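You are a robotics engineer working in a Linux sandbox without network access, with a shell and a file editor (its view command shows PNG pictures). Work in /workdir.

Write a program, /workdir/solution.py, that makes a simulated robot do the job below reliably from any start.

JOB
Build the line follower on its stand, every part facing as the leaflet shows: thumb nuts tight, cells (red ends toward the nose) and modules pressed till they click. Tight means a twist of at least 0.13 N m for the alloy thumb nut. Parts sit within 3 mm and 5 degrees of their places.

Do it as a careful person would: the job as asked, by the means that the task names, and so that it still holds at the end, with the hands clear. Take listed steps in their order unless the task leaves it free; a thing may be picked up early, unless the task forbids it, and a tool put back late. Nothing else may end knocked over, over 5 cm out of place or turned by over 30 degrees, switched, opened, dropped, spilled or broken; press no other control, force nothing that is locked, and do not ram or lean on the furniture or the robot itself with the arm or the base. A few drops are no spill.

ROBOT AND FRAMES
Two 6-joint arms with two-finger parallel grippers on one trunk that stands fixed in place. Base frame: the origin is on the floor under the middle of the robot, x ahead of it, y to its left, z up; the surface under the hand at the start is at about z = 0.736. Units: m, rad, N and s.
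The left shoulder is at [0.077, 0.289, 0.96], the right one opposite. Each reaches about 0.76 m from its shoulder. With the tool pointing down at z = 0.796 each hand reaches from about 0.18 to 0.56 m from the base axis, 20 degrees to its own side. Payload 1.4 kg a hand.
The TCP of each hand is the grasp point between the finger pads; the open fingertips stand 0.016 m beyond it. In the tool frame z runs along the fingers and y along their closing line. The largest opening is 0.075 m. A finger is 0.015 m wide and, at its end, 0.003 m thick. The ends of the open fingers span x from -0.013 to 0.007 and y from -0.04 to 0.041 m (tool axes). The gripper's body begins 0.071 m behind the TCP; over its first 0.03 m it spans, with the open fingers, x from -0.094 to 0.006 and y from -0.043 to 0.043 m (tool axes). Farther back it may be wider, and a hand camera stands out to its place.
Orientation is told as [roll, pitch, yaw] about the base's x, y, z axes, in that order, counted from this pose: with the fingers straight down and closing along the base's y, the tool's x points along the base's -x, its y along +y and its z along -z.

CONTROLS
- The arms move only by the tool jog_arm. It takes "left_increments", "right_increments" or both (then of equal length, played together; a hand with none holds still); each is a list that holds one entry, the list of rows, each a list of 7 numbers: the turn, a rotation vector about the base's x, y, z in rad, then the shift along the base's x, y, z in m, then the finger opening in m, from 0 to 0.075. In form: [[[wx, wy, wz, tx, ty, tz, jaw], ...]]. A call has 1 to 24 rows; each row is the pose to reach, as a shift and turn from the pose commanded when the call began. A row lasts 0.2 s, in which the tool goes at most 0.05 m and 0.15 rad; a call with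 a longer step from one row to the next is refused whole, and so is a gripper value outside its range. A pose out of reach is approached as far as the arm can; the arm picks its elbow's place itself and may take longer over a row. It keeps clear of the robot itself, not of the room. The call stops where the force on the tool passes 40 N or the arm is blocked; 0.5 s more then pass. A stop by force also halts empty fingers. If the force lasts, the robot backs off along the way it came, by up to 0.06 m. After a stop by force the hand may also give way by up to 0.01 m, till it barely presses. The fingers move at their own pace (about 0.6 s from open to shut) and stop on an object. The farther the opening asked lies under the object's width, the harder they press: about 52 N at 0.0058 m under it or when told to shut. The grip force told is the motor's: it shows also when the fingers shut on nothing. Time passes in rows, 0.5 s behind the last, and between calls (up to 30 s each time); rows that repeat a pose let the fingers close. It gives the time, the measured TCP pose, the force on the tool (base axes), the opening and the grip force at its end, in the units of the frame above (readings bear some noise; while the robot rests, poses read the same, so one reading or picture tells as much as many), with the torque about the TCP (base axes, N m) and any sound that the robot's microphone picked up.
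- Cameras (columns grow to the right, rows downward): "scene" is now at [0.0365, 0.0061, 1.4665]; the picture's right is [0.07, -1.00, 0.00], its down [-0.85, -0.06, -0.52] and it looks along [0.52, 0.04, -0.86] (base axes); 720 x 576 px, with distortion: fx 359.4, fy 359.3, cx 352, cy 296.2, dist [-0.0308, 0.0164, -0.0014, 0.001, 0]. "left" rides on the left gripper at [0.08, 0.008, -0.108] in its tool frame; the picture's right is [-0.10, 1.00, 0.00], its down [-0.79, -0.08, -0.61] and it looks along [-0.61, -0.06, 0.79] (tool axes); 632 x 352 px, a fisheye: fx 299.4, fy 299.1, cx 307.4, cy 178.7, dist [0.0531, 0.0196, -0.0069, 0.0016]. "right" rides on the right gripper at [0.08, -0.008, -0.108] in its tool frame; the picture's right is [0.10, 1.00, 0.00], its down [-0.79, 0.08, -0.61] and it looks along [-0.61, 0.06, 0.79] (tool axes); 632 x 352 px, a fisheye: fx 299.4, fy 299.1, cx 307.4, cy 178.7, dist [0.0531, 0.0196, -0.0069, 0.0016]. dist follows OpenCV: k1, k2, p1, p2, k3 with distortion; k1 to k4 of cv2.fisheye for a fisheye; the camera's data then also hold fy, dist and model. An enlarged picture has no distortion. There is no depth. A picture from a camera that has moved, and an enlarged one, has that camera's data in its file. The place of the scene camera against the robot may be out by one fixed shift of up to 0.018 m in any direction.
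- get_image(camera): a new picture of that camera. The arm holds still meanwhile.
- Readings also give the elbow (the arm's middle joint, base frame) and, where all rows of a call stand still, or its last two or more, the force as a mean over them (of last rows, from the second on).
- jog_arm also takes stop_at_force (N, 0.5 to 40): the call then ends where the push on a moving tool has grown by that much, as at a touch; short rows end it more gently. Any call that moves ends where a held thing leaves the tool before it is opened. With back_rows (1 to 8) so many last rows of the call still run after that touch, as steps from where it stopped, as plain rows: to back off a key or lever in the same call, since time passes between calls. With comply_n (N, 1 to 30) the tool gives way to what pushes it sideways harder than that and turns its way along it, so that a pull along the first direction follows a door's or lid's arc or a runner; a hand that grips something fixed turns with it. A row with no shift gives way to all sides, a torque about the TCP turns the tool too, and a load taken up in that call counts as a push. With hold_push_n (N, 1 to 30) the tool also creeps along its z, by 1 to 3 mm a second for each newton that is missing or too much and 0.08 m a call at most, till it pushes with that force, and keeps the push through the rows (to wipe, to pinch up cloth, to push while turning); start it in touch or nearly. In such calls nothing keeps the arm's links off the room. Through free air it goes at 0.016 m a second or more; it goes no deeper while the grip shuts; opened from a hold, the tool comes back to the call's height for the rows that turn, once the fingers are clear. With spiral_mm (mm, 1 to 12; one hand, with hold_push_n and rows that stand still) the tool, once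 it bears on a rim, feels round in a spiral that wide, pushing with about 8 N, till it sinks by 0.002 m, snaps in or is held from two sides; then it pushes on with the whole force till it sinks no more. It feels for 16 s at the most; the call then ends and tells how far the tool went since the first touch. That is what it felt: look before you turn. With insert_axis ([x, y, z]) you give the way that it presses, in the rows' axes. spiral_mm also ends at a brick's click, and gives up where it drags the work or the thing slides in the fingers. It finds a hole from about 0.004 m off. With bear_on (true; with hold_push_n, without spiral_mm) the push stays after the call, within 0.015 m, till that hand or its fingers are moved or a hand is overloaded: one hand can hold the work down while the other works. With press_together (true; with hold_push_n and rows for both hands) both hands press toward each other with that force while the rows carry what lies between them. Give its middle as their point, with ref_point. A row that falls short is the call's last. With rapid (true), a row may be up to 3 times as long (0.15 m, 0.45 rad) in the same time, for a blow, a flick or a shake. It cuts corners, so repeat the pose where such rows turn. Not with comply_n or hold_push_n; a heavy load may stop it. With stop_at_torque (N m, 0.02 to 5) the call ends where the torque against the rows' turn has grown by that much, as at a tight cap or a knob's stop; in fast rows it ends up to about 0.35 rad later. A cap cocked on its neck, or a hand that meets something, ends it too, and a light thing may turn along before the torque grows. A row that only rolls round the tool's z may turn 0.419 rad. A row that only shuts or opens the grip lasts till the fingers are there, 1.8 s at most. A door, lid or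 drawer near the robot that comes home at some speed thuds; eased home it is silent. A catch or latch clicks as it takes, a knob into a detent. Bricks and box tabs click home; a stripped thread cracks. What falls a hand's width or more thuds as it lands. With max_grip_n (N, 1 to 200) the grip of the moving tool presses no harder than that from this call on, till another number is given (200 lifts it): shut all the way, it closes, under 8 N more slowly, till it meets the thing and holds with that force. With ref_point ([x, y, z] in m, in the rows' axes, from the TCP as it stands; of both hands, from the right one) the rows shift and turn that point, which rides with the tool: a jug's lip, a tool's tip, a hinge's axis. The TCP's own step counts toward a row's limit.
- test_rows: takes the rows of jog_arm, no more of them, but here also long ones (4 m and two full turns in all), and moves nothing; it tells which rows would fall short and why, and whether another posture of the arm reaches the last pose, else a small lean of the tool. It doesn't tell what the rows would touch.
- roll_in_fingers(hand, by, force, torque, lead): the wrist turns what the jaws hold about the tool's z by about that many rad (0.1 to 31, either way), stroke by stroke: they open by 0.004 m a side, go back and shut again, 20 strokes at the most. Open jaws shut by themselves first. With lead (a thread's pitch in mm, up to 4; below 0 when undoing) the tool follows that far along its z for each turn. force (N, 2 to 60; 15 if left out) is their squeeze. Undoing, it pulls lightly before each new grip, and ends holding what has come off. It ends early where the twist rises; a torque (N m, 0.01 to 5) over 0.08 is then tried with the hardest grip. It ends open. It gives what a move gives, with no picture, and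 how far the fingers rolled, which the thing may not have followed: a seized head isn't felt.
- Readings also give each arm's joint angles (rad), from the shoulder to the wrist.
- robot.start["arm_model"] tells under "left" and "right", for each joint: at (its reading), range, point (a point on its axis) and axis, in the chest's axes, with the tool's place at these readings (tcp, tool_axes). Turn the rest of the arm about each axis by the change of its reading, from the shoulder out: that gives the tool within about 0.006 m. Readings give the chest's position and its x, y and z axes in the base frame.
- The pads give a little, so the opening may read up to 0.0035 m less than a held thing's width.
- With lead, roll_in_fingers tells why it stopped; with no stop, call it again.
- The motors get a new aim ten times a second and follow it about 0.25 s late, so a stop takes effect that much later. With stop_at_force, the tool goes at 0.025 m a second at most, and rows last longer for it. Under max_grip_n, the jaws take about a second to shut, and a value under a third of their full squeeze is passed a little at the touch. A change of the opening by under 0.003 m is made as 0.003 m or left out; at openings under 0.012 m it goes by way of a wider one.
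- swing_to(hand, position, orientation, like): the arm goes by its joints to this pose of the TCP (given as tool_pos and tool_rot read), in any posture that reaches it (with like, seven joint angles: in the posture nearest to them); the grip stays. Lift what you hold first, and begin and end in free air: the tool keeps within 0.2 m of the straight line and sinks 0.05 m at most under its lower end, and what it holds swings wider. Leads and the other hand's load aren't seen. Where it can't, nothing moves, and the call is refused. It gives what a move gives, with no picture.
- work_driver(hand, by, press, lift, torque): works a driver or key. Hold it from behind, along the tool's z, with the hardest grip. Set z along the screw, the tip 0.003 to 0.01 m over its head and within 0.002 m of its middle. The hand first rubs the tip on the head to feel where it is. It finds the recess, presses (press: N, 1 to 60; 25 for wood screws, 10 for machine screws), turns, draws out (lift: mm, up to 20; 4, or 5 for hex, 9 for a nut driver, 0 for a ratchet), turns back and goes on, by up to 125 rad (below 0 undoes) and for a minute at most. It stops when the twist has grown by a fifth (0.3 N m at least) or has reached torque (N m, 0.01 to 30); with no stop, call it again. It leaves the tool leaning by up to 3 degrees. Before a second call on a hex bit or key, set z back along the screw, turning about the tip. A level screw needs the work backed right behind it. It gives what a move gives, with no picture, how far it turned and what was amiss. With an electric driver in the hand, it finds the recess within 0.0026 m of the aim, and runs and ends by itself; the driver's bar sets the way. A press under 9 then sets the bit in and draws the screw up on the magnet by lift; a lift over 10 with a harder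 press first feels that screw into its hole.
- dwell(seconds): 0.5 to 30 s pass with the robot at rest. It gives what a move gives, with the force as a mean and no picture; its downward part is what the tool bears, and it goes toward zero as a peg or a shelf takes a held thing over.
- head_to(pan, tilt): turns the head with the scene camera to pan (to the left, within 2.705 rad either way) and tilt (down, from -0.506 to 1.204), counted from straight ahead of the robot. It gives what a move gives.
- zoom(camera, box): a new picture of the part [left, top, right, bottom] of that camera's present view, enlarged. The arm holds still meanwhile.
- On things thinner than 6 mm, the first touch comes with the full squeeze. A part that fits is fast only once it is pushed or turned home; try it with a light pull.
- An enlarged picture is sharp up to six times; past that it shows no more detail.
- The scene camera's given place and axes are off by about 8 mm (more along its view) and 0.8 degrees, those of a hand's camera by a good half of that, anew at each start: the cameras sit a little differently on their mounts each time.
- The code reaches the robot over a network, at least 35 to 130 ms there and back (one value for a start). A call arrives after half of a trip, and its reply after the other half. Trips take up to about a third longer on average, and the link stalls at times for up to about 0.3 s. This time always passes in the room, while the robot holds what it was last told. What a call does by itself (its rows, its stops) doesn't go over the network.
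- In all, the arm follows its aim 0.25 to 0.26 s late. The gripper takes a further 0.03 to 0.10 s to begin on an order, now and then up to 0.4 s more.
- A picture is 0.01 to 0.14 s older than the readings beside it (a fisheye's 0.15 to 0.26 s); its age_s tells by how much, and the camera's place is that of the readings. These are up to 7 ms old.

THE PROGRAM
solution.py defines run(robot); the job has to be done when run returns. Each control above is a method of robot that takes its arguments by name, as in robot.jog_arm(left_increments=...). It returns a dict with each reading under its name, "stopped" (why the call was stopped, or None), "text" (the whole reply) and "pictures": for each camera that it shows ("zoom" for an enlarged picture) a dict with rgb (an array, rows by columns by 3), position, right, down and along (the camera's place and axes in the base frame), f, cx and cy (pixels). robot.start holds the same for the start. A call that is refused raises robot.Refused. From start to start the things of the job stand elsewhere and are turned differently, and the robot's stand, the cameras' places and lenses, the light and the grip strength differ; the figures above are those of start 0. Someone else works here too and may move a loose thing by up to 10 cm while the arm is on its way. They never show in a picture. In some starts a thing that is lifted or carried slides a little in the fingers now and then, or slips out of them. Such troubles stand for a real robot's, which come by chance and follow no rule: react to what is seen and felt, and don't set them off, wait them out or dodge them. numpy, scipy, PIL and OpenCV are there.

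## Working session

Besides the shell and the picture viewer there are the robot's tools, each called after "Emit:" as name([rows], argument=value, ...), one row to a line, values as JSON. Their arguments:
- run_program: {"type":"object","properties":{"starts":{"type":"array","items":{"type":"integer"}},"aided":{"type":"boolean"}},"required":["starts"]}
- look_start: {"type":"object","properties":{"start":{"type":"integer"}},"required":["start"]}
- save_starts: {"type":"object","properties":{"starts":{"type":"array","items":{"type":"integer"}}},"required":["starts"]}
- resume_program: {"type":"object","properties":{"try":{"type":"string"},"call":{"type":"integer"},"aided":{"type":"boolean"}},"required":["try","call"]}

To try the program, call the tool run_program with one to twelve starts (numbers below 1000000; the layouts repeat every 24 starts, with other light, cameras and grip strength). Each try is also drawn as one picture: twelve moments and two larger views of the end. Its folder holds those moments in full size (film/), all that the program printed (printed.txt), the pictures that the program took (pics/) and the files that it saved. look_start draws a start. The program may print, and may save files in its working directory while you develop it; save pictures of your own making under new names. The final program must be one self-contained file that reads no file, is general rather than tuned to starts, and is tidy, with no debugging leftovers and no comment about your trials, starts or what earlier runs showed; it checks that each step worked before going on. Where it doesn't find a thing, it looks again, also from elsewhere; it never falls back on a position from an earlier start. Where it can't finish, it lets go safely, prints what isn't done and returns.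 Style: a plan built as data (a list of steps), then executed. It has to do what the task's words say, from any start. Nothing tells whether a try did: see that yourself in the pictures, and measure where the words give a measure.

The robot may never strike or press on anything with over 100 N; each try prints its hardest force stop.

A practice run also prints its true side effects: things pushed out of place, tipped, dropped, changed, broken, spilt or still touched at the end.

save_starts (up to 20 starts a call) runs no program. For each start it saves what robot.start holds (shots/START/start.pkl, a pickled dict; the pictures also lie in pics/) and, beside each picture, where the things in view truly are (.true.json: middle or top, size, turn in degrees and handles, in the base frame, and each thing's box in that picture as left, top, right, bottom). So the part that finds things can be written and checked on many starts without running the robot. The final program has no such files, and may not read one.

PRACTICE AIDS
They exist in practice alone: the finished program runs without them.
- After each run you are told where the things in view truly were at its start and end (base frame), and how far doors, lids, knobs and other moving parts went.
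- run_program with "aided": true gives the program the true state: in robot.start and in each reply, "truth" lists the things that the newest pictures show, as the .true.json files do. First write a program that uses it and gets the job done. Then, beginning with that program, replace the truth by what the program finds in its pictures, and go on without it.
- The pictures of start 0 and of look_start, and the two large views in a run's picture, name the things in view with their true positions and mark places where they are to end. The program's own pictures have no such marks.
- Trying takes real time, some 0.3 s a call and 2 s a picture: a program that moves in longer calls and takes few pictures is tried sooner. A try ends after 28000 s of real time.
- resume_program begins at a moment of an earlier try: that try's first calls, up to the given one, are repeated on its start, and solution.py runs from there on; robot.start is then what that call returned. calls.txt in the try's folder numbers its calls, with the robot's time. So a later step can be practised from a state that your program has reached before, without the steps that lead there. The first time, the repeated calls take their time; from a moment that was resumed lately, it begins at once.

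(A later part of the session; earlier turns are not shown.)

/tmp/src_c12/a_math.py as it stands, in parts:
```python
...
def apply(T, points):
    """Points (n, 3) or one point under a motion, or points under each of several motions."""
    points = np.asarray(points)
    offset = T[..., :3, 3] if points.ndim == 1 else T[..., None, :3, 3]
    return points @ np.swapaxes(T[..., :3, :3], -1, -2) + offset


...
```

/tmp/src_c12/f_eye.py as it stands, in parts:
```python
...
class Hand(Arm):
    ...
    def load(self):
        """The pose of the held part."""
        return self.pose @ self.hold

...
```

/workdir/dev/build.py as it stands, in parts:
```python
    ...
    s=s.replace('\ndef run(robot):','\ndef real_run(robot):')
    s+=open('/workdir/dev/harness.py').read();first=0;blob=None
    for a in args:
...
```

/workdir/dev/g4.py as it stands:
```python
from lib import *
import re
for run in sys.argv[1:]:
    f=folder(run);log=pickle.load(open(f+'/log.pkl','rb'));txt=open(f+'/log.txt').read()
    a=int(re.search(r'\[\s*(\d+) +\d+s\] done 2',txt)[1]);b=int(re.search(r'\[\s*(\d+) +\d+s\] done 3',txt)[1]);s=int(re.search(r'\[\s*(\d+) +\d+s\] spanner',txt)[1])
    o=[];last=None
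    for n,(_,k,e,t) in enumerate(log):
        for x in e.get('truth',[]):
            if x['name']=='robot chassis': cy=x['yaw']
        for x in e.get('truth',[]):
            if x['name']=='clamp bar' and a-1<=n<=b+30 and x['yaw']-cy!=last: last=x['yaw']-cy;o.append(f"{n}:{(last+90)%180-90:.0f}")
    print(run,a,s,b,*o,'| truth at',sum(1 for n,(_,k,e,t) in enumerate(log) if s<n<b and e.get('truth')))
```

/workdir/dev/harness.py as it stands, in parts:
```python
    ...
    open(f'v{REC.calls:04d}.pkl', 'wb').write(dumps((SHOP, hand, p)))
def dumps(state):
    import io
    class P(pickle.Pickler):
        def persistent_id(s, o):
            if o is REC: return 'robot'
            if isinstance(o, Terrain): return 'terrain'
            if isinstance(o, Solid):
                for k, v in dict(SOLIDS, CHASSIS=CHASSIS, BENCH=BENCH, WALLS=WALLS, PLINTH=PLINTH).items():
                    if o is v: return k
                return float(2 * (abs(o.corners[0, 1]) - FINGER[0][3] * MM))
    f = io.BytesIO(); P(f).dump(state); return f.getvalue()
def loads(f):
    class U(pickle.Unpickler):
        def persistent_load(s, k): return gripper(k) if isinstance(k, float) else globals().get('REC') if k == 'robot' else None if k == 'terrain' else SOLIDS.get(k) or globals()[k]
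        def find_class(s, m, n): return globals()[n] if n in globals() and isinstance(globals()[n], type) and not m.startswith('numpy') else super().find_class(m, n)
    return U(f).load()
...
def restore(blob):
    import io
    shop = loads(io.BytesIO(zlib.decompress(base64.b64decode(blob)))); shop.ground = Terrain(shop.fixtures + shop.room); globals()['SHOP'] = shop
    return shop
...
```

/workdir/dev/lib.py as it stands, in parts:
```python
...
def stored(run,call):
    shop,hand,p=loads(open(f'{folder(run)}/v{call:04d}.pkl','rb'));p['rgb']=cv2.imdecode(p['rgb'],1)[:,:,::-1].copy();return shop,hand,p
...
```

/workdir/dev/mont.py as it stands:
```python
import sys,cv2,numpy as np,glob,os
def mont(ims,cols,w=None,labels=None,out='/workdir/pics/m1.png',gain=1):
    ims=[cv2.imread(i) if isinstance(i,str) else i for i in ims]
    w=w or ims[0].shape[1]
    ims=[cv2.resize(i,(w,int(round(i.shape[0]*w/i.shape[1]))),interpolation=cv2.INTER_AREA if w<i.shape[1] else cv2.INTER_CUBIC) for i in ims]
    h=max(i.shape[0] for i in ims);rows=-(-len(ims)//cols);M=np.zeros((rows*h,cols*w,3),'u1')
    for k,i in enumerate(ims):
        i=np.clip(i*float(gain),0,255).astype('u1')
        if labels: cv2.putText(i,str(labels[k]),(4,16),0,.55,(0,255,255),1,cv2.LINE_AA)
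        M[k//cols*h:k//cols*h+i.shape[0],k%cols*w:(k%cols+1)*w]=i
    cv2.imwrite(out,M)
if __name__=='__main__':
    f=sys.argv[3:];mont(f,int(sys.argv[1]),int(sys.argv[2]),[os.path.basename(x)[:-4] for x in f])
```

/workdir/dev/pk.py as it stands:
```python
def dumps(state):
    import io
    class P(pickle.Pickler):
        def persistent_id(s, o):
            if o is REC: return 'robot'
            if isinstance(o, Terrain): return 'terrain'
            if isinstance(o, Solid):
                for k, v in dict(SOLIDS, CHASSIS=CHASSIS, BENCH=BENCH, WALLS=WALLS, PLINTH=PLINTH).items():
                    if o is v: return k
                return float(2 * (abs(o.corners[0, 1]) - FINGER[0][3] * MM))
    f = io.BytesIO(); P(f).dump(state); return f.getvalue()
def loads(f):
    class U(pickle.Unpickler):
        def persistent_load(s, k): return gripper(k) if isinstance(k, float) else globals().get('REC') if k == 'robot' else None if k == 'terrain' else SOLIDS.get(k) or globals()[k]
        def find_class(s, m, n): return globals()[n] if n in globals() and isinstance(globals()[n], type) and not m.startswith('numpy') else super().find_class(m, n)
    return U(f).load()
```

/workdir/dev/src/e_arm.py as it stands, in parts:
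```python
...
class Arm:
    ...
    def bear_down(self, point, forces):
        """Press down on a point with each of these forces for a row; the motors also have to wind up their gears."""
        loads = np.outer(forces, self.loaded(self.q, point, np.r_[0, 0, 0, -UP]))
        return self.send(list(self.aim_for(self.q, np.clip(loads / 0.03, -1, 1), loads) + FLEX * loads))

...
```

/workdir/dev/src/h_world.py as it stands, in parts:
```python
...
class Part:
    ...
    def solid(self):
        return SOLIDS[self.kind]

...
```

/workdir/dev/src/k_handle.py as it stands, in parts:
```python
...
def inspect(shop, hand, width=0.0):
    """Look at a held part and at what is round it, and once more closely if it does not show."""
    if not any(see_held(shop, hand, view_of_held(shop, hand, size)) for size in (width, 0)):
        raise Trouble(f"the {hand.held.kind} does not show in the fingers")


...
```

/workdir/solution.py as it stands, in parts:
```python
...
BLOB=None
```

```bash
cd /workdir/dev; python - <<'E'
import pickle,numpy as np
L=pickle.load(open('../runs/050_start72/log.pkl','rb'))
for n in [638,639,641,643,645,647,649,655,656,657,658,659,664,665,666,667]:
    k,e=L[n][1],L[n][2];r=np.array(k['left_increments'][0])
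    print(n,len(r),np.round(r[np.argmax(np.abs(r[:,3:6]).sum(1)),:6]*1e3,1),np.round(np.array(e['left_tool_pos'])*1e3,1),np.round(np.degrees(e['left_tool_rot']),1),e['left_ft_force'],e['left_finger_gap'],e['left_joint angles'] if n in(641,) else '')
E
sed -n 1,88p src/k_handle.py
```

```text
638 3 [ -1.7  30.2  -8.4  -4.4  -0.6 -12.3] [479.8 158.4 815.3] [  2.4 -12.9 -79.7] [-0.7, 0.9, -0.1] 0.0439 
639 4 [ 14.   44.6  13.9  -6.9   2.1 -19.2] [478.9 159.6 808.6] [  1.8 -12.5 -79.5] [-5.5, 1.9, 2.7] 0.0439 
641 9 [ 23.2 141.4  -4.4 -35.9   7.8 -46.4] [479.1 159.9 809.3] [  1.8 -12.5 -79.2] [-3.7, 1.8, -0.1] 0.0439 [0.342, 0.745, 0.0, 1.473, 0.785, 1.4, -1.025]
643 9 [ 41.1 227.1  -1.3 -55.9  12.6 -75. ] [479.  159.4 809.2] [  1.8 -12.5 -79.2] [0.9, -0.6, 1.4] 0.0439 
645 9 [ 48.7 271.9  -3.3 -69.1  15.9 -89.2] [479.2 159.5 809.1] [  1.7 -12.5 -79.1] [-0.8, -0.4, 0.6] 0.0439 
647 9 [ 48.6 272.4  -2.9 -68.7  15.7 -89.3] [479.5 160.4 809.1] [  1.5 -12.4 -78.9] [-1.9, 1.1, 0.4] 0.0439 
649 2 [ 1.2  3.9  1.4 -0.   0.  -0.2] [479.4 160.2 809.2] [  1.5 -12.4 -78.9] [-2.9, 1.4, -1.2] 0.0611 
655 3 [-10.2  59.4 -22.   -6.7   2.4 -28.9] [479.1 156.6 824.2] [  1.4  -1.6 -79. ] [-0.5, -1.2, 1.5] 0.004 
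656 9 [-41.3 118.    6.  -25.1  -8.6 -53.9] [479.1 155.8 824.4] [  1.5  -1.7 -79.1] [-1.2, 1.6, -0.1] 0.004 
657 9 [-59.3 179.8   1.1 -37.9  -7.2 -84.6] [479.4 155.6 824.3] [  1.6  -1.8 -79.1] [1.1, -0.6, 0.7] 0.004 
658 9 [ -66.8  223.8    3.9  -49.9   -6.6 -102.8] [478.8 154.5 824.5] [  1.6  -2.1 -79.1] [-1.0, -0.5, 0.8] 0.004 
659 9 [ -68.8  228.1    4.6  -51.5   -6.6 -102.3] [478.9 155.5 824.6] [  1.7  -2.2 -79. ] [-1.2, 0.9, 0.3] 0.004 
664 6 [ 37.1  43.8 -37.3  -8.7  -1.8 -53. ] [479.5 159.5 807.7] [  2.1 -11.8 -81.2] [-1.6, 0.4, 2.1] 0.0611 
665 3 [ -9.9 -42.8  15.2   6.1  -3.5  25. ] [479.2 158.8 809.4] [  2.3 -11.5 -81. ] [2.5, 0.1, -1.9] 0.0611 
666 3 [ -0.9  16.7   0.   -0.1   2.9 -11.1] [484.7 161.  812.1] [  3.5 -11.6 -80.9] [0.4, 1.1, -0.1] 0.0439 
667 4 [ -8.3 -49.1   1.6   7.8  -1.7  47.5] [484.8 160.9 844.9] [  3.6 -11.5 -80.9] [-0.5, 0.0, -2.5] 0.0439 
# ----------------------------------------------------------------------------
# Picking up and putting down
# ----------------------------------------------------------------------------

HOVER = 0.03
PROD = 0.004
RAKING = 0.04
TIP = np.array([0, 0, 0.014])


def backed(tool, distance):
    """A pose of the tool, drawn back in the plane of its fingers and as steeply as may be."""
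    closing = tool[:3, 1]
    return shift(*(distance * unit(UP - closing * closing[2]))) @ tool


def nearest_likeness(kind, pose, reference):
    """Of the poses in which a part looks the same, the one that is turned least from another."""
    likenesses = pose @ SYMMETRIES[kind]
    return likenesses[np.argmax(np.sum(likenesses[:, :3, :3] * reference[:3, :3], axis=(1, 2)))]


def see_held(shop, hand, view):
    """Find how a part sits in the fingers, where it may have slid or turned; false if it ought to show and does not."""
    tool, solid = view.pose @ inverse(hand.mount), hand.held.solid
    others = shop.landmarks() + shop.clutter() + [(gripper(hand.gap), tool)]
    axes, pivot = np.kron(np.eye(2), tool[:3, :3]), apply(tool, np.array([0, 0, 0.012]))

    def fitted(expected, start, spread, reaches):
        prior = axes @ stiffness(np.array([1, 3 * spread, 1]) * DEG, np.array([1.5 * spread, 0.5, 0.4 * spread]) * MM) @ axes.T
        fit = fit_edges([view], [(solid, expected)], others, pivot, 4 * prior, reaches, start @ inverse(expected), 4)
        return fit, fit.motion @ expected

    fit, pose = fitted(tool @ hand.first_hold, tool @ hand.hold, 1, (16, 8, 4, 3))
    if fit.match < min(0.6, hand.match - 0.1):
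        guesses = []
        for angle in np.array([0, -10, 10, -22, 22, -36, 36]) * DEG:
            turned = turn_about(rot(tool[:3, 1] * angle), pivot) @ tool @ hand.hold
            for score, turn in search_shift(view, [(solid, turned)], others, 0.1 * view.f):
                guesses.append((score * (1 - 0.4 * abs(angle)), shift(*(apply(turn, pivot) - pivot)) @ turned))
        starts = [guess for _, guess in sorted(guesses, key=lambda guess: -guess[0])[:3]]
        ray = unit(pivot - view.pose[:3, 3])
        starts = [shift(*(depth * MM * ray)) @ start for start in starts for depth in (0, 7, -7)]
        slid = max([(fit, pose)] + [fitted(start, start, 5, (14, 7, 4, 3)) for start in starts], key=lambda item: item[0].worth)
        say('  slide search', fit.match, fit.worth, slid[0].match, slid[0].worth, fmt(axes.T @ twist_of(slid[1] @ inverse(pose), pivot)))  #D
        if slid[0].match > max(0.3, fit.match + 0.1):
            fit, pose = slid
            hand.first_hold = inverse(tool) @ pose
    say('  held', fit.match, fmt(axes.T @ twist_of(pose @ inverse(tool @ hand.hold), pivot)))  #D
    if fit.match > 0.3:
        hand.hold, hand.match = inverse(tool) @ pose, fit.match
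    snap('held', view, shop.landmarks() + hand.bodies(tool), shop.clutter())  #D
    return not 0 < fit.match <= 0.3


def view_of_held(shop, hand, width=0.0):
    return shop.look(hand, apply(hand.load, hand.held.solid.middle), max(width, 0.13, hand.held.solid.span + 0.03))


def inspect(shop, hand, width=0.0):
    """Look at a held part and at what is round it, and once more closely if it does not show."""
    if not any(see_held(shop, hand, view_of_held(shop, hand, size)) for size in (width, 0)):
        raise Trouble(f"the {hand.held.kind} does not show in the fingers")


def close_on(shop, part, start):
    """From above a part, bring the fingers round it and shut them."""
    hand, grip, width = start.hand, start.grip, start.width
    tool = part.pose @ grip
    hand.approach(tool)
    say('  at grip', fmt(difference(hand.pose, tool)))  #D
    hand.settle(tool, apply(tool, TIP), np.diag(1 / np.r_[[min(0.03, 0.5 * MM / width)] * 3, MM, MM, 0.8 * MM]))
    miss = inverse(hand.pose) @ tool
    say('  settled', fmt(difference(hand.pose, tool)), hand.force)  #D
    if norm(miss[:3, 3]) > 0.004:
        raise Trouble(f"the fingers do not get round the {part.kind}")
    hand.grip(width - 0.005 if width > 0.012 else 0, 0)
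    say('  gripped', hand.gap / MM, 'of', width / MM, hand.reply[hand.hand + '_grasp_force'])  #D
    if not width - 0.0042 < hand.gap < width + 0.001 + 0.02 * abs(start.skew):
        raise Trouble(f"the fingers have missed the {part.kind}")
    in_plane = difference(inverse(hand.pose) @ tool, np.eye(4)) * [0, 1, 0, 1, 0, 1]
    hand.hold = hand.first_hold = moved(np.eye(4), in_plane) @ inverse(grip)
    hand.held, hand.width, hand.weight, hand.match = part, width, WEIGHTS.get(part.kind, 0.0), 1.0
    part.on_rest = part.on_chassis = False
    shop.parts.remove(part)


def rake_strokes(shop, journey):
```

```bash
cd /workdir/dev; sed -n 1,4p lib.py; sed -n 27,30p lib.py; cat build.py; cat > z7.py <<'E'
def tr(k='range'): return [(np.round(np.array(t['centre']) * 1e3), t['yaw'], t.get('tilt')) for t in REC.truth if k in t['name']]
def experiment(robot):
    shop = restore(BLOB); hand = shop.working
    inspect(shop, hand)
    point = apply(hand.load, hand.held.solid.middle)
    for F in (19, 26, 31, 34, 37, 40, 44):
        r = hand.bear_down(point, F * np.array([0.3, 0.6, 0.85, 1, 1, 1]))
        print(F, r['stopped'], hand.clicks, np.round(hand.force, 1), r['left_wrist_torque'], np.round(np.degrees(r['left_tool_rot']), 1), np.round(np.array(r['left_tool_pos']) * 1e3, 1), tr())
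        if r['stopped']: print(r['text'][:400])
        hand.bear_down(point, F * np.array([0.6, 0.25, 0]) * (not r['stopped']))
        if hand.clicks or r['stopped']: break
E
python - <<'E'
from lib import *
import lib,io,pickle
shop,hand,p=stored('050_start72',640)
src=open('harness.py').read();lib.REC=object()
exec(src[src.index('def dumps'):src.index('def loads')],lib.__dict__)
shop.robot=lib.REC
for h in shop.hands: h.robot=lib.REC
open('../runs/050_start72/cp_0640_x.pkl','wb').write(lib.dumps(shop))
E
python build.py z2.py z7.py ../runs/050_start72/cp_0640_x.pkl
```

```text
import glob,json,pickle,time,sys,os
for _f in sorted(glob.glob('/workdir/dev/src/*.py')): exec(compile(open(_f).read(),_f,'exec'))
from mont import mont
np.set_printoptions(precision=3,suppress=True,linewidth=200)
exec(open('/workdir/dev/pk.py').read())
def keep(*a): pass
def checkpoint(*a): pass
IDLE_FRICTION = np.array([4.5, 6, 5, 8, 10, 10]) * 1e-3; LOAD_FRICTION=.14; SAG=np.full(6,.035)
import sys,glob,base64,zlib,os,re
s='\n\n'.join(open(f).read().rstrip()+'\n' for f in sorted(glob.glob('/workdir/dev/src/*.py')))
args=sys.argv[1:]
if args:
    s=s.replace('\ndef run(robot):','\ndef real_run(robot):')
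    s+=open('/workdir/dev/harness.py').read();first=0;blob=None
    for a in args:
        if a.endswith('.pkl'):
            first=int(re.search(r'cp_(\d+)_',a).group(1));blob=base64.b64encode(zlib.compress(open(a,'rb').read())).decode();print('resume',a.split('/')[-2],first)
        else: s+='\n'+open('/workdir/dev/'+a).read()
    s+=f'\nFIRST_CALL={first}\nBLOB={blob!r}\n'
if not args: s=''.join(l for l in s.splitlines(True) if not l.rstrip().endswith('#D'))
open('/workdir/solution.py','w').write(s);compile(s,'solution.py','exec')
resume 050_start72 640
```

Emit:
resume_program(try="050_start72", call=640, aided=true)

```text
start 72: the program ran to its end; ended at 1221 s after 9 calls; force stops 0; side effects: lf sonar is still touched; lf deck is still touched; picture: runs/051_start72/film.png
truly, at the start (base frame, m): drive unit middle [0.437, 0.402, 0.781], turned -76.0 degrees; drive unit middle [0.461, 0.305, 0.781], turned -76.0 degrees; clamp bar middle [0.382, 0.468, 0.763], turned -76.0 degrees; upper deck middle [0.623, -0.157, 0.765], turned -76.0 degrees; lithium cell middle [0.336, 0.262, 0.758], turned 105.0 degrees; line sensor middle [0.605, 0.036, 0.755], turned 65.0 degrees; lithium cell middle [0.63, 0.097, 0.758], turned 100.0 degrees; line sensor middle [0.55, -0.288, 0.755], turned 10.0 degrees; alloy thumb nut middle [0.515, -0.072, 0.754], turned 22.0 degrees; alloy thumb nut middle [0.316, -0.049, 0.742], turned -24.0 degrees; alloy thumb nut middle [0.386, 0.021, 0.754], turned 14.0 degrees; controller board middle [0.372, -0.087, 0.743], turned -89.0 degrees; driver module middle [0.671, -0.334, 0.745], turned 149.0 degrees; buzzer module middle [0.49, -0.379, 0.746], turned 16.0 degrees; range sensor middle [0.581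, -0.344, 0.752], turned -76.0 degrees; robot chassis middle [0.495, 0.09, 0.786], turned -76.0 degrees
truly, at the end (base frame, m): drive unit middle [0.562, -0.011, 0.785], turned 104.0 degrees; drive unit middle [0.483, -0.029, 0.785], turned -76.0 degrees; clamp bar middle [0.522, -0.02, 0.8], turned -77.0 degrees; upper deck middle [0.498, 0.079, 0.807], turned -76.0 degrees; lithium cell middle [0.515, 0.083, 0.784], turned -77.0 degrees; line sensor middle [0.293, 0.03, 0.743], turned -16.0 degrees; lithium cell middle [0.481, 0.075, 0.784], turned -77.0 degrees; line sensor middle [0.55, -0.287, 0.755], turned 10.0 degrees; alloy thumb nut middle [0.512, 0.021, 0.811], turned -20.0 degrees; alloy thumb nut middle [0.522, -0.02, 0.809], turned -68.0 degrees; alloy thumb nut middle [0.483, 0.137, 0.811], turned -66.0 degrees; controller board middle [0.504, 0.05, 0.815], turned -77.0 degrees; driver module middle [0.497, 0.08, 0.817], turned -76.0 degrees; buzzer module middle [0.491, 0.109, 0.817], turned 103.0 degrees; range sensor middle [0.476, 0.167, 0.791], turned -77.0 degrees; robot chassis middle [0.495, 0.091, 0.786], turned -76.0 degrees
19 None 0 [ 0.3  0.3 19.2] [-0.13, -0.1, 0.15] [  1.5 -12.5 -79.4] [477.9 159.5 805.3] [(array([476., 167., 792.]), -77.0, 2)]
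26 None 0 [-1.9 -3.4 24.1] [-0.18, -0.13, 0.05] [  1.2 -12.5 -79.2] [476.8 159.3 803.3] [(array([476., 167., 791.]), -77.0, 2)]
31 None 0 [-0.8 -0.8 28.5] [-0.16, -0.07, 0.07] [  0.3 -12.2 -79. ] [473.8 160.  797.1] [(array([476., 167., 791.]), -77.0, 2)]
34 None 1 [-0.8  0.1 31.9] [-0.43, -0.5, -0.06] [  0.1 -12.4 -79. ] [473.7 158.9 796.2] [(array([476., 167., 791.]), -77.0, 2)]
calls 649 sim 1221 real 37
```

```bash
cd /workdir/dev; grep -h -A1 -E "SOUND.*force" ../runs/04[3-9]_*/log.txt ../runs/050*/log.txt | cut -c1-200 | head -30; sed -n 60,118p src/g_room.py; grep -n "^FINGER\b" -A4 src/*.py | head -12; sed -n 1,21p src/e_arm.py
```

```text
[852 1416s] SOUND  stopped in row 3 (left hand): the force on the tool passed its limit at 48 N (the readings are from after the stop); the commanded pose is now the measured one
[853 1416s]   at grip [-0.71  0.03 -0.71  2.37 -5.83  5.45]
--
[282 427s] SOUND  stopped in row 1 (right hand): the force on the tool passed its limit at 40 N (the readings are from after the stop); the commanded pose is now the measured one
[283 428s]     nudge [ 0.   -5.48  0.    0.    3.04 11.32] [-1.85  1.85 -2.59  1.64  3.35  0.  ] BLOCKED


def skin(solid, spacing):
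    """Points spread over the corners and the long edges of a solid's pieces."""
    points = []
    for piece in solid.pieces:
        first, second = np.split(piece.corners, 2)
        for start, end in ((first, second), (first, np.roll(first, 1, 0)), (second, np.roll(second, 1, 0))):
            count = int(np.linalg.norm(end - start, axis=1).max() / spacing) + 2
            points.append(np.linspace(start, end, count).reshape(-1, 3))
    points = np.vstack(points)
    spread = points[np.unique(np.round(points / (0.7 * spacing)), axis=0, return_index=True)[1]]
    return np.vstack([solid.corners[ConvexHull(solid.corners).vertices], spread])


FINGERTIPS = finger_points((16, 14.7, 10.5, 6, 1, -5), 4)
FINGER_HEELS = MM * np.array([(-93, y * side, -51) for y in (4, 14, 24) for side in SIDES])
FINGER_ROOTS = np.vstack([finger_points((-12, -20, -28, -38, -48, -56, -63), 5), FINGER_HEELS])
CAMERA_PROFILE = ((6, -100), (40, -100), (68, -103), (88, -94), (106, -118), (88, -140))


def hand_points(count):
    """Points on the gripper's body and, along its profile, on the camera's bracket."""
    body = [(x, y, z) for x in np.linspace(-90, 6, 3 * count + 1) for y in np.linspace(-46, 46, 3 * count + 1)
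            for z in np.linspace(-69, -100, count + 1) if x in (-90, 6) or abs(y) == 46 or z == -69]
    bracket = [(x, y, z) for a, b in zip(CAMERA_PROFILE, CAMERA_PROFILE[1:]) for x, z in np.linspace(a, b, count + 1)[1:]
               for y in np.linspace(-24, 24, count + 2)]
    return MM * np.array(body + bracket)


HAND_OUTLINE, HAND_BODY = hand_points(1), hand_points(3)
SIGHT_LINE = np.linspace([5, 0, 0], [70, 0, -95], 24) * MM
ARM_RADIUS = 40


def opened(points, opening):
    """Points of the fingers at one opening, or at each of several."""
    return points + np.multiply.outer(np.asarray(opening) / 2, np.sign(points) * [0, 1, 0])


def arm_spine(calibration, q):
    """The middles of balls that fill an arm from its elbow to its hand's motor."""
    frames = calibration.foot @ link_frames(q + calibration.values[6:12])
    joints = frames[..., :3, 3]
    forearm = [apply(frames[..., 2, :, :], np.array([x, 0, 0.06])) for x in np.linspace(0, 0.245, 6)]
    hand = [apply(frames[..., 5, :, :], np.array([x, 0, 0])) for x in (0, 0.035)]
    return np.stack([joints[..., 2, :], *forearm, (joints[..., 3, :] + joints[..., 4, :]) / 2, *hand], axis=-2)


def plinth_clearance(arm, q):
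    """How far a hand stays from the zone round the plinth that the robot refuses to enter."""
    x, y, z = np.moveaxis(apply(arm.stand @ forward(q), HAND_OUTLINE), -1, 0)
    return np.maximum.reduce([x - 0.171, np.abs(y) - 0.47, z - 0.86]).min(-1)


def strain(q, leeway=0.0):
    """How near joint angles come to their ends and the elbow to being straight: 0 is easy, 1 too much."""
    room = np.minimum(q - JOINT_LOW, JOINT_HIGH - q) - 0.06 + leeway * np.array([0.8, 0.8, 2, 0.8, 0.8, 0.8])
    return np.clip(1 - room / np.array([0.1, 0.1, 0.35, 0.15, 0.3, 0.12]), 0, 1).max(-1)
src/c_kit.py:197:FINGER = [(16, -4.5, 3, 0.5, 2.3), (14.7, -6, 6.2, -0.05, 2.75), (-12, -28, 6.2, 0.45, 7.55),
src/c_kit.py-198-          (-26.3, -40, 6.4, 1.5, 13.35), (-47.7, -62.7, 6.6, 2.8, 22.1), (-53.8, -86, 6.6, 3.75, 24.8),
src/c_kit.py-199-          (-62.8, -93.6, 6.6, 5, 24.6)]
src/c_kit.py-200-
src/c_kit.py-201-
# ----------------------------------------------------------------------------
# An arm: its kinematics, its calibration from pictures and its moves
# ----------------------------------------------------------------------------

TOOL_DOWN = np.diag([-1.0, 1, -1])
LINKS = np.array([[0, 0, 0], [20, 0, 0], [0, 0, 264], [245, 0, 60], [74, 0, 0], [0, 0, 0]]) * MM
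JOINT_AXES, JOINT_SIGNS = (2, 1, 1, 1, 2, 0), (1, 1, 1, 1, -1, 1)
WRIST_TO_TOOL = frame(rot_y(np.pi / 2), (0.1663, 0, -0.044))
JOINT_LOW = np.array([-1.6, -1.5, -1.05, -1.5, -1.5, -2.03])
JOINT_HIGH = np.array([1.6, 2.0, 1.4, 1.5, 1.5, 2.03])
READ_ZEROS = np.array([0, 0, 90, 0, 90, 0]) * DEG
LINK_MASSES = np.array([0.15, 1.14, 0.69, 0.46, 0.37, 0.9])
LINK_MIDDLES = np.array([[0, 0, 0], [0, 0, 130], [125, 0, 55], [50, 0, 0], [10, 0, 0], [70, 0, -20]]) * MM
MOTOR_STIFFNESS = np.array([80.0, 80, 80, 10, 10, 10])
FLEX = np.array([0.03, 0.056, 0.035, 0.05, 0.055, 0.04])
ROWS_LATE = np.repeat([0.3, 0.75], 3)
AIM_NOISE = np.repeat([0.0017, 0.5 * MM], 3)
GEAR_PLAY = np.array([2.7, 0, 0, 0, 0.7, 0.9]) * 1e-3
OPEN = 0.075
```

```bash
cd /workdir/dev; cat src/i_search.py; sed -n '/^def recognise/,/^def [a-z_]*(/p' src/g_sight.py | head -5; grep -n "^def \|^class " src/g_sight.py
```

```text
# ----------------------------------------------------------------------------
# Searching for parts
# ----------------------------------------------------------------------------

SEARCH_GRID = np.mgrid[-0.58:0.585:0.01, -0.34:0.285:0.01, 0:0.005:0.01][..., 0].transpose(1, 2, 0)
SURVEY_DISTANCE = 0.29


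def study(shop, hand, place, kinds, width, part=None):
    """Take a close view of a place and tell what lies there; a known part is first tried where it should be."""
    view = hand.view(place, width)
    others = shop.landmarks(part) + [known.body for known in shop.parts if known is not part and not known.fitted
                                     and not known.on_rest] + hand.bodies()
    scale = max(2, round(view.f * MM / norm(place - view.pose[:3, 3])))
    novelty, terrain = Novelty(view, others, scale, 15), shop.terrain(part)
    expected = part and confirm(novelty, others, part.kind, part.pose, terrain)
    findings = [expected] if part else []
    if not (part and part.on_rest and expected.match > 0.48):
        findings += identify(novelty, others, place, kinds, terrain)
    for found in findings[:2]:
        findings += [confirm(novelty, others, found.kind, pose, terrain) for pose in overturned(found.kind, found.pose)]
    certain = {found.kind for found in findings if found.sound and found.match > SURE}
    findings = [found for found in findings if found.sound or found.kind not in certain]
    best = max(findings, key=lambda found: found.worth * (1.06 if found is expected else 1), default=None)
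    say('study', place / MM, [(f.kind[:4], int(np.degrees(np.arccos(np.clip(f.pose[2, 2], -1, 1)))), int(max(f.evidence, -9999)), int(f.area), round(float(f.match), 2)) for f in ([best] + findings[:3] if best else [])])  #D
    snap('study', view, [(SOLIDS[best.kind], best.pose)] if best else others, others)  #D
    if not (best and best.sound):
        best = expected if part and expected.match > 0.48 and expected.shown > 0.4 and expected.worth > 0.6 * best.worth else None
    if best is None:
        return None
    if best.kind == "buzzer":
        best.pose = turned_buzzer(view, best.pose, others, (part or best).pose)
    return best


def turned_buzzer(view, pose, others, earlier):
    """A buzzer looks alike after a quarter turn but for its strips; where they do not show, the earlier pose decides."""
    across, along = strip_gap(view, pose, others)
    say('strips', across, along)  #D
    wrong = across > along + 0.06 if across else along < 0.04 if along else abs(pose[:3, 0] @ earlier[:3, 0]) < 0.7
    return pose @ frame(rot_z(np.pi / 2)) if wrong else pose


def take_stock(shop, hand, view):
    """Find lost parts where they last were or among what stands out in a wide view; gives the search grid's cells that it covers."""
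    novelty = Novelty(view, shop.landmarks() + shop.clutter() + shop.room + hand.bodies(), 2, 8)

    def in_sight(points):
        x, y, z = np.moveaxis(apply(inverse(view.pose), points), -1, 0)
        return (np.abs(x) < 0.85 * z) & (y > -1.4 * z) & (np.linalg.norm(points - view.pose[:3, 3], axis=-1) < 0.42)

    strayed = [part for part in shop.lost if part.pose is not None]
    for part in strayed:
        if in_sight(part.middle):
            regain(shop, study(shop, hand, part.middle, [], part.solid.span + 0.06, part))
    for _, spot in novelty.spots({MAIN_COLOURS[part.kind] for part in strayed if part.kind in MAIN_COLOURS})[:16]:
        known = any(np.min(np.linalg.norm(apply(part.pose, outer_points(part.kind))[:, :2] - spot[:2], axis=1)) < 0.009
                    for part in shop.parts)
        if shop.lost and in_sight(spot) and not known:
            kinds = {part.kind for part in shop.lost + shop.parts if not (part.fitted or part.on_rest)}
            regain(shop, study(shop, hand, spot, sorted(kinds), 0.1 if kinds <= set(LOOSE) else 0.2))
    open_ground = cv2.erode((novelty.depth > 0.15).astype(np.uint8), np.ones((9, 9))) > 0
    pixels = view.project(SEARCH_GRID + [0, 0, 0.005])
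    at = tuple(np.clip(pixels / 2, 0, np.array(novelty.shape[::-1]) - 1).astype(int).T[::-1].transpose(0, 2, 1))
    unhidden = np.linalg.norm(novelty.points[at] - SEARCH_GRID, axis=-1) < 0.03
    return view.inside(pixels, 10) & open_ground[at] & unhidden & in_sight(SEARCH_GRID)


def survey(shop, hand, q, point):
    hand.jaw = 0.015
    shop.travel(hand, q)
    view = shop.look(hand, point, 0.66)
    if not view.oriented and len(hand.calibration.sightings) < 3:
        return np.zeros(SEARCH_GRID.shape[:2], bool)
    return take_stock(shop, hand, view)


def search(shop, first_views=()):
    """Look, from ever new places, where lost parts are likeliest to be, until all are found."""
    free = within_reach(SEARCH_GRID) & (Terrain([], shop.ground).height(SEARCH_GRID) < 0.01)
    x, y = SEARCH_GRID[..., 0], SEARCH_GRID[..., 1]
    hope = np.where((np.abs(x) < 0.51) & (y > -0.29) & (y < 0.18), 1.0, 0.15)
    for part in shop.lost:
        if part.pose is not None:
            hope += 20 * np.exp(-np.sum((SEARCH_GRID - part.middle)[..., :2] ** 2, axis=-1) / 0.11 ** 2)
    hope, cameras = hope * free, []
    for hand, point in first_views:
        hope[survey(shop, hand, shop.viewpoint(point, SURVEY_DISTANCE, [hand])[1], point)] *= 0.05
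    for turn in range(16):
        if not shop.lost:
            return
        point = SEARCH_GRID[np.unravel_index(np.argmax(cv2.GaussianBlur(hope, (0, 0), 5) * free), hope.shape)]
        hope *= 1 - 0.5 * np.exp(-np.sum((SEARCH_GRID - point) ** 2, axis=-1) / 0.06 ** 2)
        try:
            hand, q = shop.viewpoint(point, SURVEY_DISTANCE - 0.05 * (turn > 5), shop.hands, 0.4 * (turn > 5), cameras)
        except Trouble:
            continue
        hope[survey(shop, hand, q, point)] *= 0.05
        cameras = cameras[-3:] + [hand.camera[:3, 3]]


def lose(shop, part):
    if part in shop.parts:
        shop.parts.remove(part)
    shop.lost.append(Part(part.kind, part.pose))


def regain(shop, found):
    """A finding takes the place of a lost part of its kind, or else of one that was seen less surely.

    Only a part that has gone astray can lie on top of other things.
    """
    if found is None:
        return
    on_bench = apply(found.pose, SOLIDS[found.kind].corners)[:, 2].min() < 0.006
    missing = [part for part in shop.lost if part.kind == found.kind and (on_bench or part.pose is not None)]
    doubtful = [part for part in shop.parts if part.kind == found.kind and on_bench and part.match < found.match - 0.1]
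    for stock, rivals in ((shop.lost, missing), (shop.parts, doubtful)):
        if rivals:
            stock.remove(min(rivals, key=lambda part: part.match))
            shop.parts.append(Part(found.kind, found.pose, match=found.match))
            return


def locate(shop, hand, part, guesses, seat=None):
    """Find a part on the chassis from guesses of its pose; tells whether it shows.

    One view tells little of its distance, so if it seems to be below its seat, it is in truth that much nearer.
    """
    others = [known.body for known in shop.parts if known is not part] + shop.fixtures
    view = shop.look(hand, part.middle, max(0.13, part.solid.span + 0.04), part)
    others += hand.bodies(view.pose @ inverse(hand.mount))
    fits = [(fit_edges([view], [(part.solid, start)], others, part.middle, stiffness(1.5 * DEG, MM), (12, 6, 3), spacing=4), start)
            for start in guesses]
    fit, start = max(fits, key=lambda item: item[0].match)
    say('  located', part.kind, fit.match, fmt(twist_of(fit.motion @ start @ inverse(guesses[0]), part.middle)))  #D
    snap('located', view, [(part.solid, fit.motion @ start)], others)  #D
    if fit.match > 0.4:
        part.pose = fit.motion @ start
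        sight = part.middle - view.pose[:3, 3]
        sunk = 0.0 if seat is None else max(0.0, (apply(seat, part.solid.middle) - part.middle)[2])
        part.pose = shift(*sunk * sight / sight[2]) @ part.pose
    return fit.match > 0.4


def check_on(shop, hand, part):
    """Look at a part that a hand hovers over; it counts as lost if it is not there."""
    wide = shop.look(hand, part.middle, 0.4)
    if part.on_chassis and locate(shop, hand, part, [part.pose]):
        return
    kinds = sorted({other.kind for other in [part, *shop.lost]})
    found = study(shop, hand, part.middle, kinds, max(0.11, part.solid.span + 0.05), part)
    if not found or found.kind != part.kind:
        lose(shop, part)
        take_stock(shop, hand, wide)
        raise Trouble(f"the {part.kind} is no longer where it was")
    part.pose, part.match = found.pose, 1.0
12:def within_reach(points):
18:class Novelty:
104:def outer_points(kind):
108:def lying(kind, R, place, terrain):
114:def on_sight_line(kind, R, view, pixel, terrain):
127:def unlike(kind, turns, R, angle):
132:def leaning(kind, ways):
139:def leaning_anyhow(kind):
147:def likely_turns(kind, place, terrain):
159:class Finding:
179:def examine(novelty, others, kind, pose, terrain):
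197:def confirm(novelty, others, kind, pose, terrain):
207:def strip_gap(view, pose, others):
231:def likeliest_bore(view, pixels, place):
239:def identify(novelty, others, place, kinds, terrain):
```

```bash
cd /workdir/dev; sed -n 104,206p src/g_sight.py; sed -n 239,273p src/g_sight.py; sed -n '/^def let_go/,$p' src/k_handle.py; ./T 050_start72 range 704 709
```

```text
def outer_points(kind):
    return skin(SOLIDS[kind], 0.005)


def lying(kind, R, place, terrain):
    """The pose of a part, turned so, that rests on the terrain with its middle over a place."""
    pose = frame(R, np.r_[place[:2], 0] - R @ SOLIDS[kind].middle)
    return shift(z=-terrain.clearance(apply(pose, outer_points(kind)))) @ pose


def on_sight_line(kind, R, view, pixel, terrain):
    """Likewise, with its middle seen at a pixel."""
    eye, points = view.pose[:3, 3], (outer_points(kind) - SOLIDS[kind].middle) @ R.T
    ray = (view.on_level(pixel, 0)[0] - eye) / -eye[2]
    low, high = TABLE, min(0.11, eye[2] - 0.02)
    for count in (25, 25):
        heights = np.linspace(high, low, count)
        free = terrain.clearance(points + (eye + np.outer(heights - eye[2], ray))[:, None]) > 0
        last = count - 1 - np.argmax(free[::-1])
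        high, low = heights[last], heights[min(last + 1, count - 1)]
    return frame(R, eye + (high - eye[2]) * ray - R @ SOLIDS[kind].middle)


def unlike(kind, turns, R, angle):
    """Whether a turn of a part looks different, by more than an angle, from all of some others."""
    return not turns or np.einsum("nab,sab->ns", turns, R @ SYMMETRIES[kind][:, :3, :3]).max() < 1 + 2 * np.cos(angle)


def leaning(kind, ways):
    """The turns in which a part may lie flat or leaning down some ways, each with the number of its stance."""
    leans = [np.eye(3)] + [rot(np.cross(UP, way) * angle * DEG) for angle in (13, 27, 40) for way in ways]
    return [(k, lean @ turn) for lean in leans for k, (R, _) in enumerate(stances(kind)) for turn in headings(kind, R, 15 * DEG)]


@cache
def leaning_anyhow(kind):
    found = []
    for stance, R in leaning(kind, COMPASS):
        if unlike(kind, [turn for _, turn in found], R, 13 * DEG):
            found.append((stance, R))
    return found


def likely_turns(kind, place, terrain):
    """At a step, a small part may lean down it; a long one may lie across anything near by."""
    solid = SOLIDS[kind]
    heights = terrain.height(place + np.multiply.outer([0.2, 0.4, 0.6] if solid.span > LONG else [0.4], COMPASS * solid.span))
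    if np.ptp(heights) < 0.004:
        return leaning(kind, [])
    if solid.span > LONG:
        return leaning_anyhow(kind)
    return leaning(kind, [unit((heights.mean() - heights[0]) @ COMPASS + 1e-9)])


@dataclass
class Finding:
    kind: str
    pose: np.ndarray
    match: float
    evidence: float
    area: float
    shown: float

    @property
    def worth(self):
        """Where colours tell, one good outline counts as much as another."""
        return max(self.evidence, 60 * self.match) * (0.3 + min(self.match, 0.8 if self.kind in MAIN_COLOURS else 1))

    @property
    def sound(self):
        """Colours and outline both speak for it, or else the outline alone does so beyond doubt."""
        needed = 0.75 if self.evidence < 0.25 * self.area else 0.45 if self.kind in MAIN_COLOURS else 0.58
        return self.shown > 0.65 and self.match > needed


def examine(novelty, others, kind, pose, terrain):
    """Fit a part that lies on the terrain to a picture, beginning at a guess; the larger it is, the more its size tells its height."""
    solid, view = SOLIDS[kind], novelty.view
    per_mm, bulk = view.f * MM / norm(pose[:3, 3] - view.pose[:3, 3]), max(1.0, solid.span / 0.05)
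    for reaches in ((max(2.4 * per_mm * bulk, 9), 7), (6, 3)):
        flat = np.ptp(terrain.height(apply(pose, outer_points(kind)))) < MM
        level = flat and settled(kind, pose[:3, :3])[2] @ pose[2, :3] > np.cos(6 * DEG)
        prior = stiffness(np.array([0.15, 0.15, 8] if level else [5, 5, 8]) * DEG, np.array([3, 3, (0.15 if level else 0.4) * bulk ** 2]) * bulk * MM)
        R, middle = pose[:3, :3], apply(pose, solid.middle)
        steep = unit(view.pose[:3, 3] - middle)[2] > 0.45
        resting = on_sight_line(kind, R, view, view.project(middle), terrain) if steep else lying(kind, R, middle, terrain)
        pose = pose if solid.span > LONG and reaches[0] < 9 else resting
        fit = fit_edges([view], [(solid, pose)], others, apply(pose, solid.middle), prior, reaches, spacing=4)
        pose = fit.motion @ pose
    evidence, _, area, shown = novelty.score(solid, pose)
    return Finding(kind, pose, fit.match, evidence, area, shown)


def confirm(novelty, others, kind, pose, terrain):
    """Fit a part where it should be, and if need be from a little to each side."""
    findings = []
    for step in [np.zeros(3), *3.5 * MM * rot_z(np.arange(6) * np.pi / 3)[:, 0]]:
        findings.append(examine(novelty, others, kind, shift(*step) @ pose, terrain))
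        if findings[-1].match > SURE:
            break
    return max(findings, key=lambda found: found.match)


def identify(novelty, others, place, kinds, terrain):
    """What lies near a place in a close view: the findings, the best first."""
    view, guesses, findings = novelty.view, [], []
    distance = norm(place - view.pose[:3, 3])
    seen_at = np.linalg.norm(novelty.pixels - view.project(place), axis=2) * distance / view.f

    def aligned(kind, R, pixel, reach, share):
        stride = max(1, round(share * SOLIDS[kind].span * view.f / distance / novelty.scale))
        score, step, *_ = novelty.score(SOLIDS[kind], on_sight_line(kind, R, view, pixel, terrain), reach, stride)
        return score, pixel + step

    for kind in kinds:
        near = seen_at < SOLIDS[kind].span / 2 + 0.006
        colours = {name: np.array(COLOURS[name]) for name in {piece.colour for piece in SOLIDS[kind].pieces}}
        gains = np.max([novelty.evidence(shade * colour)[near] for colour in colours.values() for shade in (1, 0.6)], 0).clip(0)
        if kind not in MAIN_COLOURS:
            bore = likeliest_bore(view, novelty.pixels[seen_at < max(0.022, 1.5 * seen_at.min())], place + 0.005 * UP)
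            findings.append(examine(novelty, others, kind, lying(kind, np.eye(3), bore, terrain), terrain))
        elif novelty.evidence(0.8 * colours[MAIN_COLOURS[kind]])[near].clip(0).sum() < 0.1 * gains.sum():
            continue
        if gains.sum() > 10:
            middle = np.average(novelty.pixels[near], axis=0, weights=gains)
            guesses += [(*aligned(kind, R, middle, 6, 0.06), kind, stance, R)
                        for stance, R in likely_turns(kind, view.on_level(middle, place[2])[0], terrain)]
    guesses.sort(key=lambda guess: -guess[0])
    chosen, tried = {kind: [] for kind in kinds}, set()
    for rank, (score, pixel, kind, stance, R) in enumerate(guesses):
        rival = not chosen[kind] and score > 0.7 * guesses[0][0]
        wanted = rank < 40 and len(findings) < 9 or rival or kind == guesses[0][2] and (kind, stance) not in tried
        if wanted and unlike(kind, chosen[kind], R, 18 * DEG):
            tried.add((kind, stance))
            chosen[kind].append(R)
            pose = on_sight_line(kind, R, view, aligned(kind, R, pixel, 3, 0.03)[1], terrain)
            findings.append(examine(novelty, others, kind, pose, terrain))
    return sorted(findings, key=lambda found: -found.worth)
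def let_go(shop, hand, opening):
    """Open the fingers, so that the part belongs to the bench again."""
    part = hand.give_up()
    shop.parts.append(part)
    hand.grip(opening)
    return part


def withdraw(hand):
    hand.follow(hand.line(backed(hand.pose, 0.024), 0.009))


def put_down(shop, hand, pose, opening):
    kind, terrain = hand.held.kind, shop.terrain()
    shop.travel(hand, hand.joints(shift(z=0.02) @ pose @ inverse(hand.hold)))
    if not see_held(shop, hand, view_of_held(shop, hand, 0.3)):
        see_held(shop, hand, view_of_held(shop, hand))
    tool = pose @ inverse(hand.hold)
    fingers = apply(tool, opened(FINGERTIPS, [hand.width, opening]).reshape(-1, 3))
    tool = shift(z=max(0.0, -terrain.clearance(fingers))) @ tool
    hand.approach(tool)
    say('  put down', fmt(difference(hand.load, pose)), hand.force)  #D
    part = let_go(shop, hand, opening)
    part.pose = lying(kind, settled(kind, pose[:3, :3]), part.middle, terrain)
    withdraw(hand)
704 jog_arm range se [-79.5  -0.2  45.5] y3 t2
705 zoom range se [-79.5  -0.2  45.5] y3 t2
706 jog_arm range se [-83.2   5.9  35.5] y157 t109
707 jog_arm range se [-83.2   5.9  35.5] y157 t109
708 jog_arm range se [-83.2   5.9  35.5] y157 t109
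709 zoom range se [-83.2   5.9  35.5] y157 t109
```

```bash
cd /workdir/dev; python g4.py 050_start78 050_start84 2>&1 | cut -c1-300 | head; sed -n 1,174p src/h_world.py
```

```text
050_start78 158 178 270 157:0 198:-1 211:0 221:2 223:1 228:2 234:3 241:2 242:3 245:0 246:4 248:3 | truth at 91
050_start84 143 176 256 142:0 164:-1 172:0 199:1 201:0 203:1 207:2 217:3 220:2 221:3 225:2 226:3 227:0 228:3 230:4 231:3 232:4 233:2 278:3 | truth at 79
# ----------------------------------------------------------------------------
# What is known of the bench, and getting about above it
# ----------------------------------------------------------------------------

FOLDED = np.array([0.3, -0.5, 0.2, 1.4, 0, 0])
STRAY_HEIGHT = 0.02


@dataclass(eq=False)
class Part:
    kind: str
    pose: np.ndarray
    fitted: str = ""
    on_rest: bool = False
    on_chassis: bool = False
    thread: float = 0.0
    match: float = 1.0

    @property
    def solid(self):
        return SOLIDS[self.kind]

    @property
    def body(self):
        return self.solid, self.pose

    @property
    def middle(self):
        return apply(self.pose, self.solid.middle)


class Workshop:
    """The two hands and the parts that lie about or are fitted; a held part belongs to its hand."""

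    def __init__(self, robot):
        self.robot = robot
        board, match = find_board(robot.zoom(camera="scene", box=[0, 0, 720, 576])["pictures"]["zoom"])
        say('board', match, '')  #D
        self.hands = [Hand(robot, name, board) for name in ("left", "right")]
        self.fixtures = [(BENCH, np.eye(4)), (CHASSIS, np.eye(4))]
        self.room = [(WALLS, np.eye(4)), (PLINTH, inverse(board))]
        self.ground = Terrain(self.fixtures + self.room)
        self.parts = [Part(kind, pose, on_rest=True) for kind, pose in RESTS]
        self.lost = [Part(kind, None) for kind in LOOSE]
        self.working = None
        globals()['SHOP'] = self  #D

    def landmarks(self, without=None):
        return self.fixtures + [part.body for part in self.parts if (part.fitted or part.on_rest) and part is not without]

    def clutter(self, without=None):
        return [part.body for part in self.parts if not (part.fitted or part.on_rest) and part is not without]

    def look(self, hand, point, width, without=None):
        """A view round a point, with its camera's pose corrected by the landmarks in it.

        The chassis has some play on its stand, so close views of it leave the bench out and count for more.
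        """
        view, landmarks = hand.view(point, width), self.landmarks(without)
        close = int(width < 0.21 and np.all(np.abs(point - CHASSIS.middle) < CHASSIS.high - CHASSIS.middle + [0, 0, 0.03]))
        before = hand.pose  #D
        others = landmarks[:close] + self.clutter(without) + self.room + ([without.body] if without else [])
        fit = hand.orient(view, landmarks[close:], others, 8 if close else 1)
        say('  look', fit.match, int(fit.support), fmt(difference(hand.pose, before)))  #D
        if not hand.held: snap('look', view, self.landmarks(), self.clutter() + hand.bodies())  #D
        return view

    def terrain(self, without=None):
        return Terrain([part.body for part in self.parts if part is not without], self.ground)

    def other(self, hand):
        return self.hands[hand is self.hands[0]]

    def folded(self, hand):
        return FOLDED * [hand.side, 1, 1, 1, 1, 1]

    def headroom(self, hand, q, terrain):
        """How far a hand, its load and its arm stay from everything, with margins fit for travel."""
        calibration, other = hand.calibration, self.other(hand)
        tool, spine = calibration.modelled(q), arm_spine(calibration, q)
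        points = [opened(FINGERTIPS[::3], hand.jaw), opened(FINGER_ROOTS[::3], hand.jaw), HAND_BODY[::2]]
        if hand.held:
            points.append(apply(hand.hold, skin(hand.held.solid, 0.015)))
        points = apply(tool, np.vstack(points))
        theirs = np.vstack([arm_spine(other.calibration, other.q), apply(other.pose, [[0, 0, -0.02], [0.08, 0, -0.11]])])
        ours = np.concatenate([spine, points[..., ::12, :]], axis=-2)
        apart = np.linalg.norm(ours[..., None, :] - theirs, axis=-1).min((-1, -2)) - 0.11
        return np.minimum.reduce([terrain.clearance(points, 14), points[..., 2].min(-1) - STRAY_HEIGHT, apart,
                                  terrain.clearance(spine, ARM_RADIUS + 10) - ARM_RADIUS * MM])

    def way_up(self, hand, q, terrain):
        """Joint angles, from these straight up until the hand is above its surroundings."""
        pose = hand.calibration.pose(q)
        path = np.array([q] + [hand.joints(shift(z=0.015 * k) @ pose) for k in range(1, 7)])
        possible = np.all((path > JOINT_LOW - [0, 0, 0.1, 0, 0, 0]) & (path < JOINT_HIGH), axis=1)
        path = path[:1 + np.cumprod(possible[1:]).sum()]
        return list(path[:1 + np.argmax(np.minimum(self.headroom(hand, path, terrain), 0.008) - 1e-4 * np.arange(len(path)))])

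    def route(self, hand, start, end, terrain):
        """The shortest clear one of many arched ways between two postures, as a function of the share gone."""
        random = np.random.default_rng(0)
        lift = np.linalg.lstsq(jacobian((start + end) / 2, forward((start + end) / 2)[:3, 3])[3:, :4], UP, rcond=0.05)[0]
        bulges = [np.r_[lift * height, 0, 0] for height in np.arange(0, 0.2, 0.02)]
        bulges += [(self.folded(hand) - (start + end) / 2) * random.random() * [0, 1, 1, 1, 1, 0]
                   + random.normal(0, 0.15, 6) for _ in range(200)]

        def way(bulge, shares):
            arch = np.sqrt(np.sin(np.pi * np.clip(shares, 0, 1))) * np.minimum(1, 8 * np.minimum(shares, 1 - shares))
            return start + np.outer(shares, end - start) + np.outer(arch, bulge)

        first, last = (self.headroom(hand, q, terrain) for q in (start, end))
        for bulge in sorted(bulges, key=norm):
            q = way(bulge, np.linspace(0, 1, 41))
            at = forward(q)[:, :3, 3]
            needed = np.minimum.reduce([first + 0.2 * np.linalg.norm(at - at[0], axis=1), np.full(len(q), 0.02),
                                        last + 0.2 * np.linalg.norm(at - at[-1], axis=1)]) - 0.003
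            allowed = (np.all(q > np.minimum.reduce([JOINT_LOW, start, end]) - 1e-6)
                       and np.all(q < np.maximum.reduce([JOINT_HIGH, start, end]) + 1e-6))
            if allowed and np.all(self.headroom(hand, q, terrain) > needed):
                return partial(way, bulge)
        raise Trouble(f"the {hand.hand} hand finds no clear way")

    def travel(self, hand, q):
        """Take a hand to a posture: up out of any nook, over, and down into the new one."""
        other = self.other(hand)
        if norm(other.q - self.folded(other)) > 0.3 and norm(q - self.folded(hand)) > 0.3:
            self.travel(other, self.folded(other))
        if self.working is not hand:
            self.working = hand
            hand.swing(hand.aim)
        terrain = self.terrain()
        near = difference(hand.calibration.pose(q), hand.pose)
        if norm(near[3:5]) < 0.004 and norm(near[:3]) < 0.06:
            path = hand.line(hand.calibration.pose(q), 0.012)
        else:
            up, down = self.way_up(hand, hand.q, terrain), self.way_up(hand, q, terrain)[::-1]
            way = self.route(hand, up[-1], down[0], terrain)
            shares = np.linspace(0, 1, 101)
            poses = forward(way(shares))
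            steps = np.linalg.norm(difference(poses[1:], poses[:-1]).reshape(-1, 2, 3), axis=2) / [0.3, 0.06]
            gone = np.r_[0, np.cumsum(steps.max(1) + 1e-6)]
            eased = (1 - np.cos(np.linspace(0, np.pi, int(1.3 * gone[-1]) + 4)[1:])) / 2
            path = [*up[1:], *way(np.interp(eased * gone[-1], gone, shares)), *down[len(down) == 1:]]
        reply = hand.follow(path, rapid=True)
        say('  travel', hand.hand, len(path), 'to', hand.pose[:3, 3] / MM, 'miss', fmt(difference(hand.pose, hand.calibration.pose(q))), reply['stopped'])  #D
        if reply["stopped"]:
            raise Trouble(f"the {hand.hand} hand was stopped on its way: {reply['stopped']}")

    def viewpoint(self, point, distance, hands, slant=0.0, shun=()):
        """A hand and a posture whose camera looks down on a point, from another side than the shunned places."""
        turns = np.array([rot_z(azimuth) @ rot_x(np.pi - tilt) @ rot_z(roll) @ rot_x(-0.42)
                          for azimuth in np.arange(12) * np.pi / 6 for tilt in np.radians([8, 20, 32, 44])
                          for roll in np.arange(12) * np.pi / 6])
        sights = turns @ rot_x(0.42)[:, 2]
        cameras = frame(turns, point - distance * sights)
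        terrain, choices = self.terrain(), []
        for hand in hands:
            q = hand.calibration.rough_joints(cameras @ inverse(hand.mount))
            cost = 3 * np.abs(np.arccos(-sights[:, 2]) - slant) + 0.15 * np.abs(q - hand.q).max(1) + strain(q)
            for place in shun:
                cost += 2 * np.exp(-np.sum((sights - unit(point - place)) ** 2, axis=1) / 0.4 ** 2)
            margin = 0.015 + 3 * np.sqrt(hand.calibration.doubt(hand.q)[5, 5])
            good = np.flatnonzero(strain(q) < 1)
            good = good[self.headroom(hand, q[good], terrain) > min(margin, 0.06)]
            choices += [(cost[k], hand, q[k]) for k in good]
        if not choices:
            raise Trouble("no camera can be brought to look there")
        return min(choices, key=lambda choice: choice[0])[1:]

    def go_and_see(self, point, slant, shun=()):
        """Bring a camera close over a point; gives its hand."""
        hand, q = self.viewpoint(point, 0.19, self.hands, slant, shun)
        self.travel(hand, q)
        return hand
```

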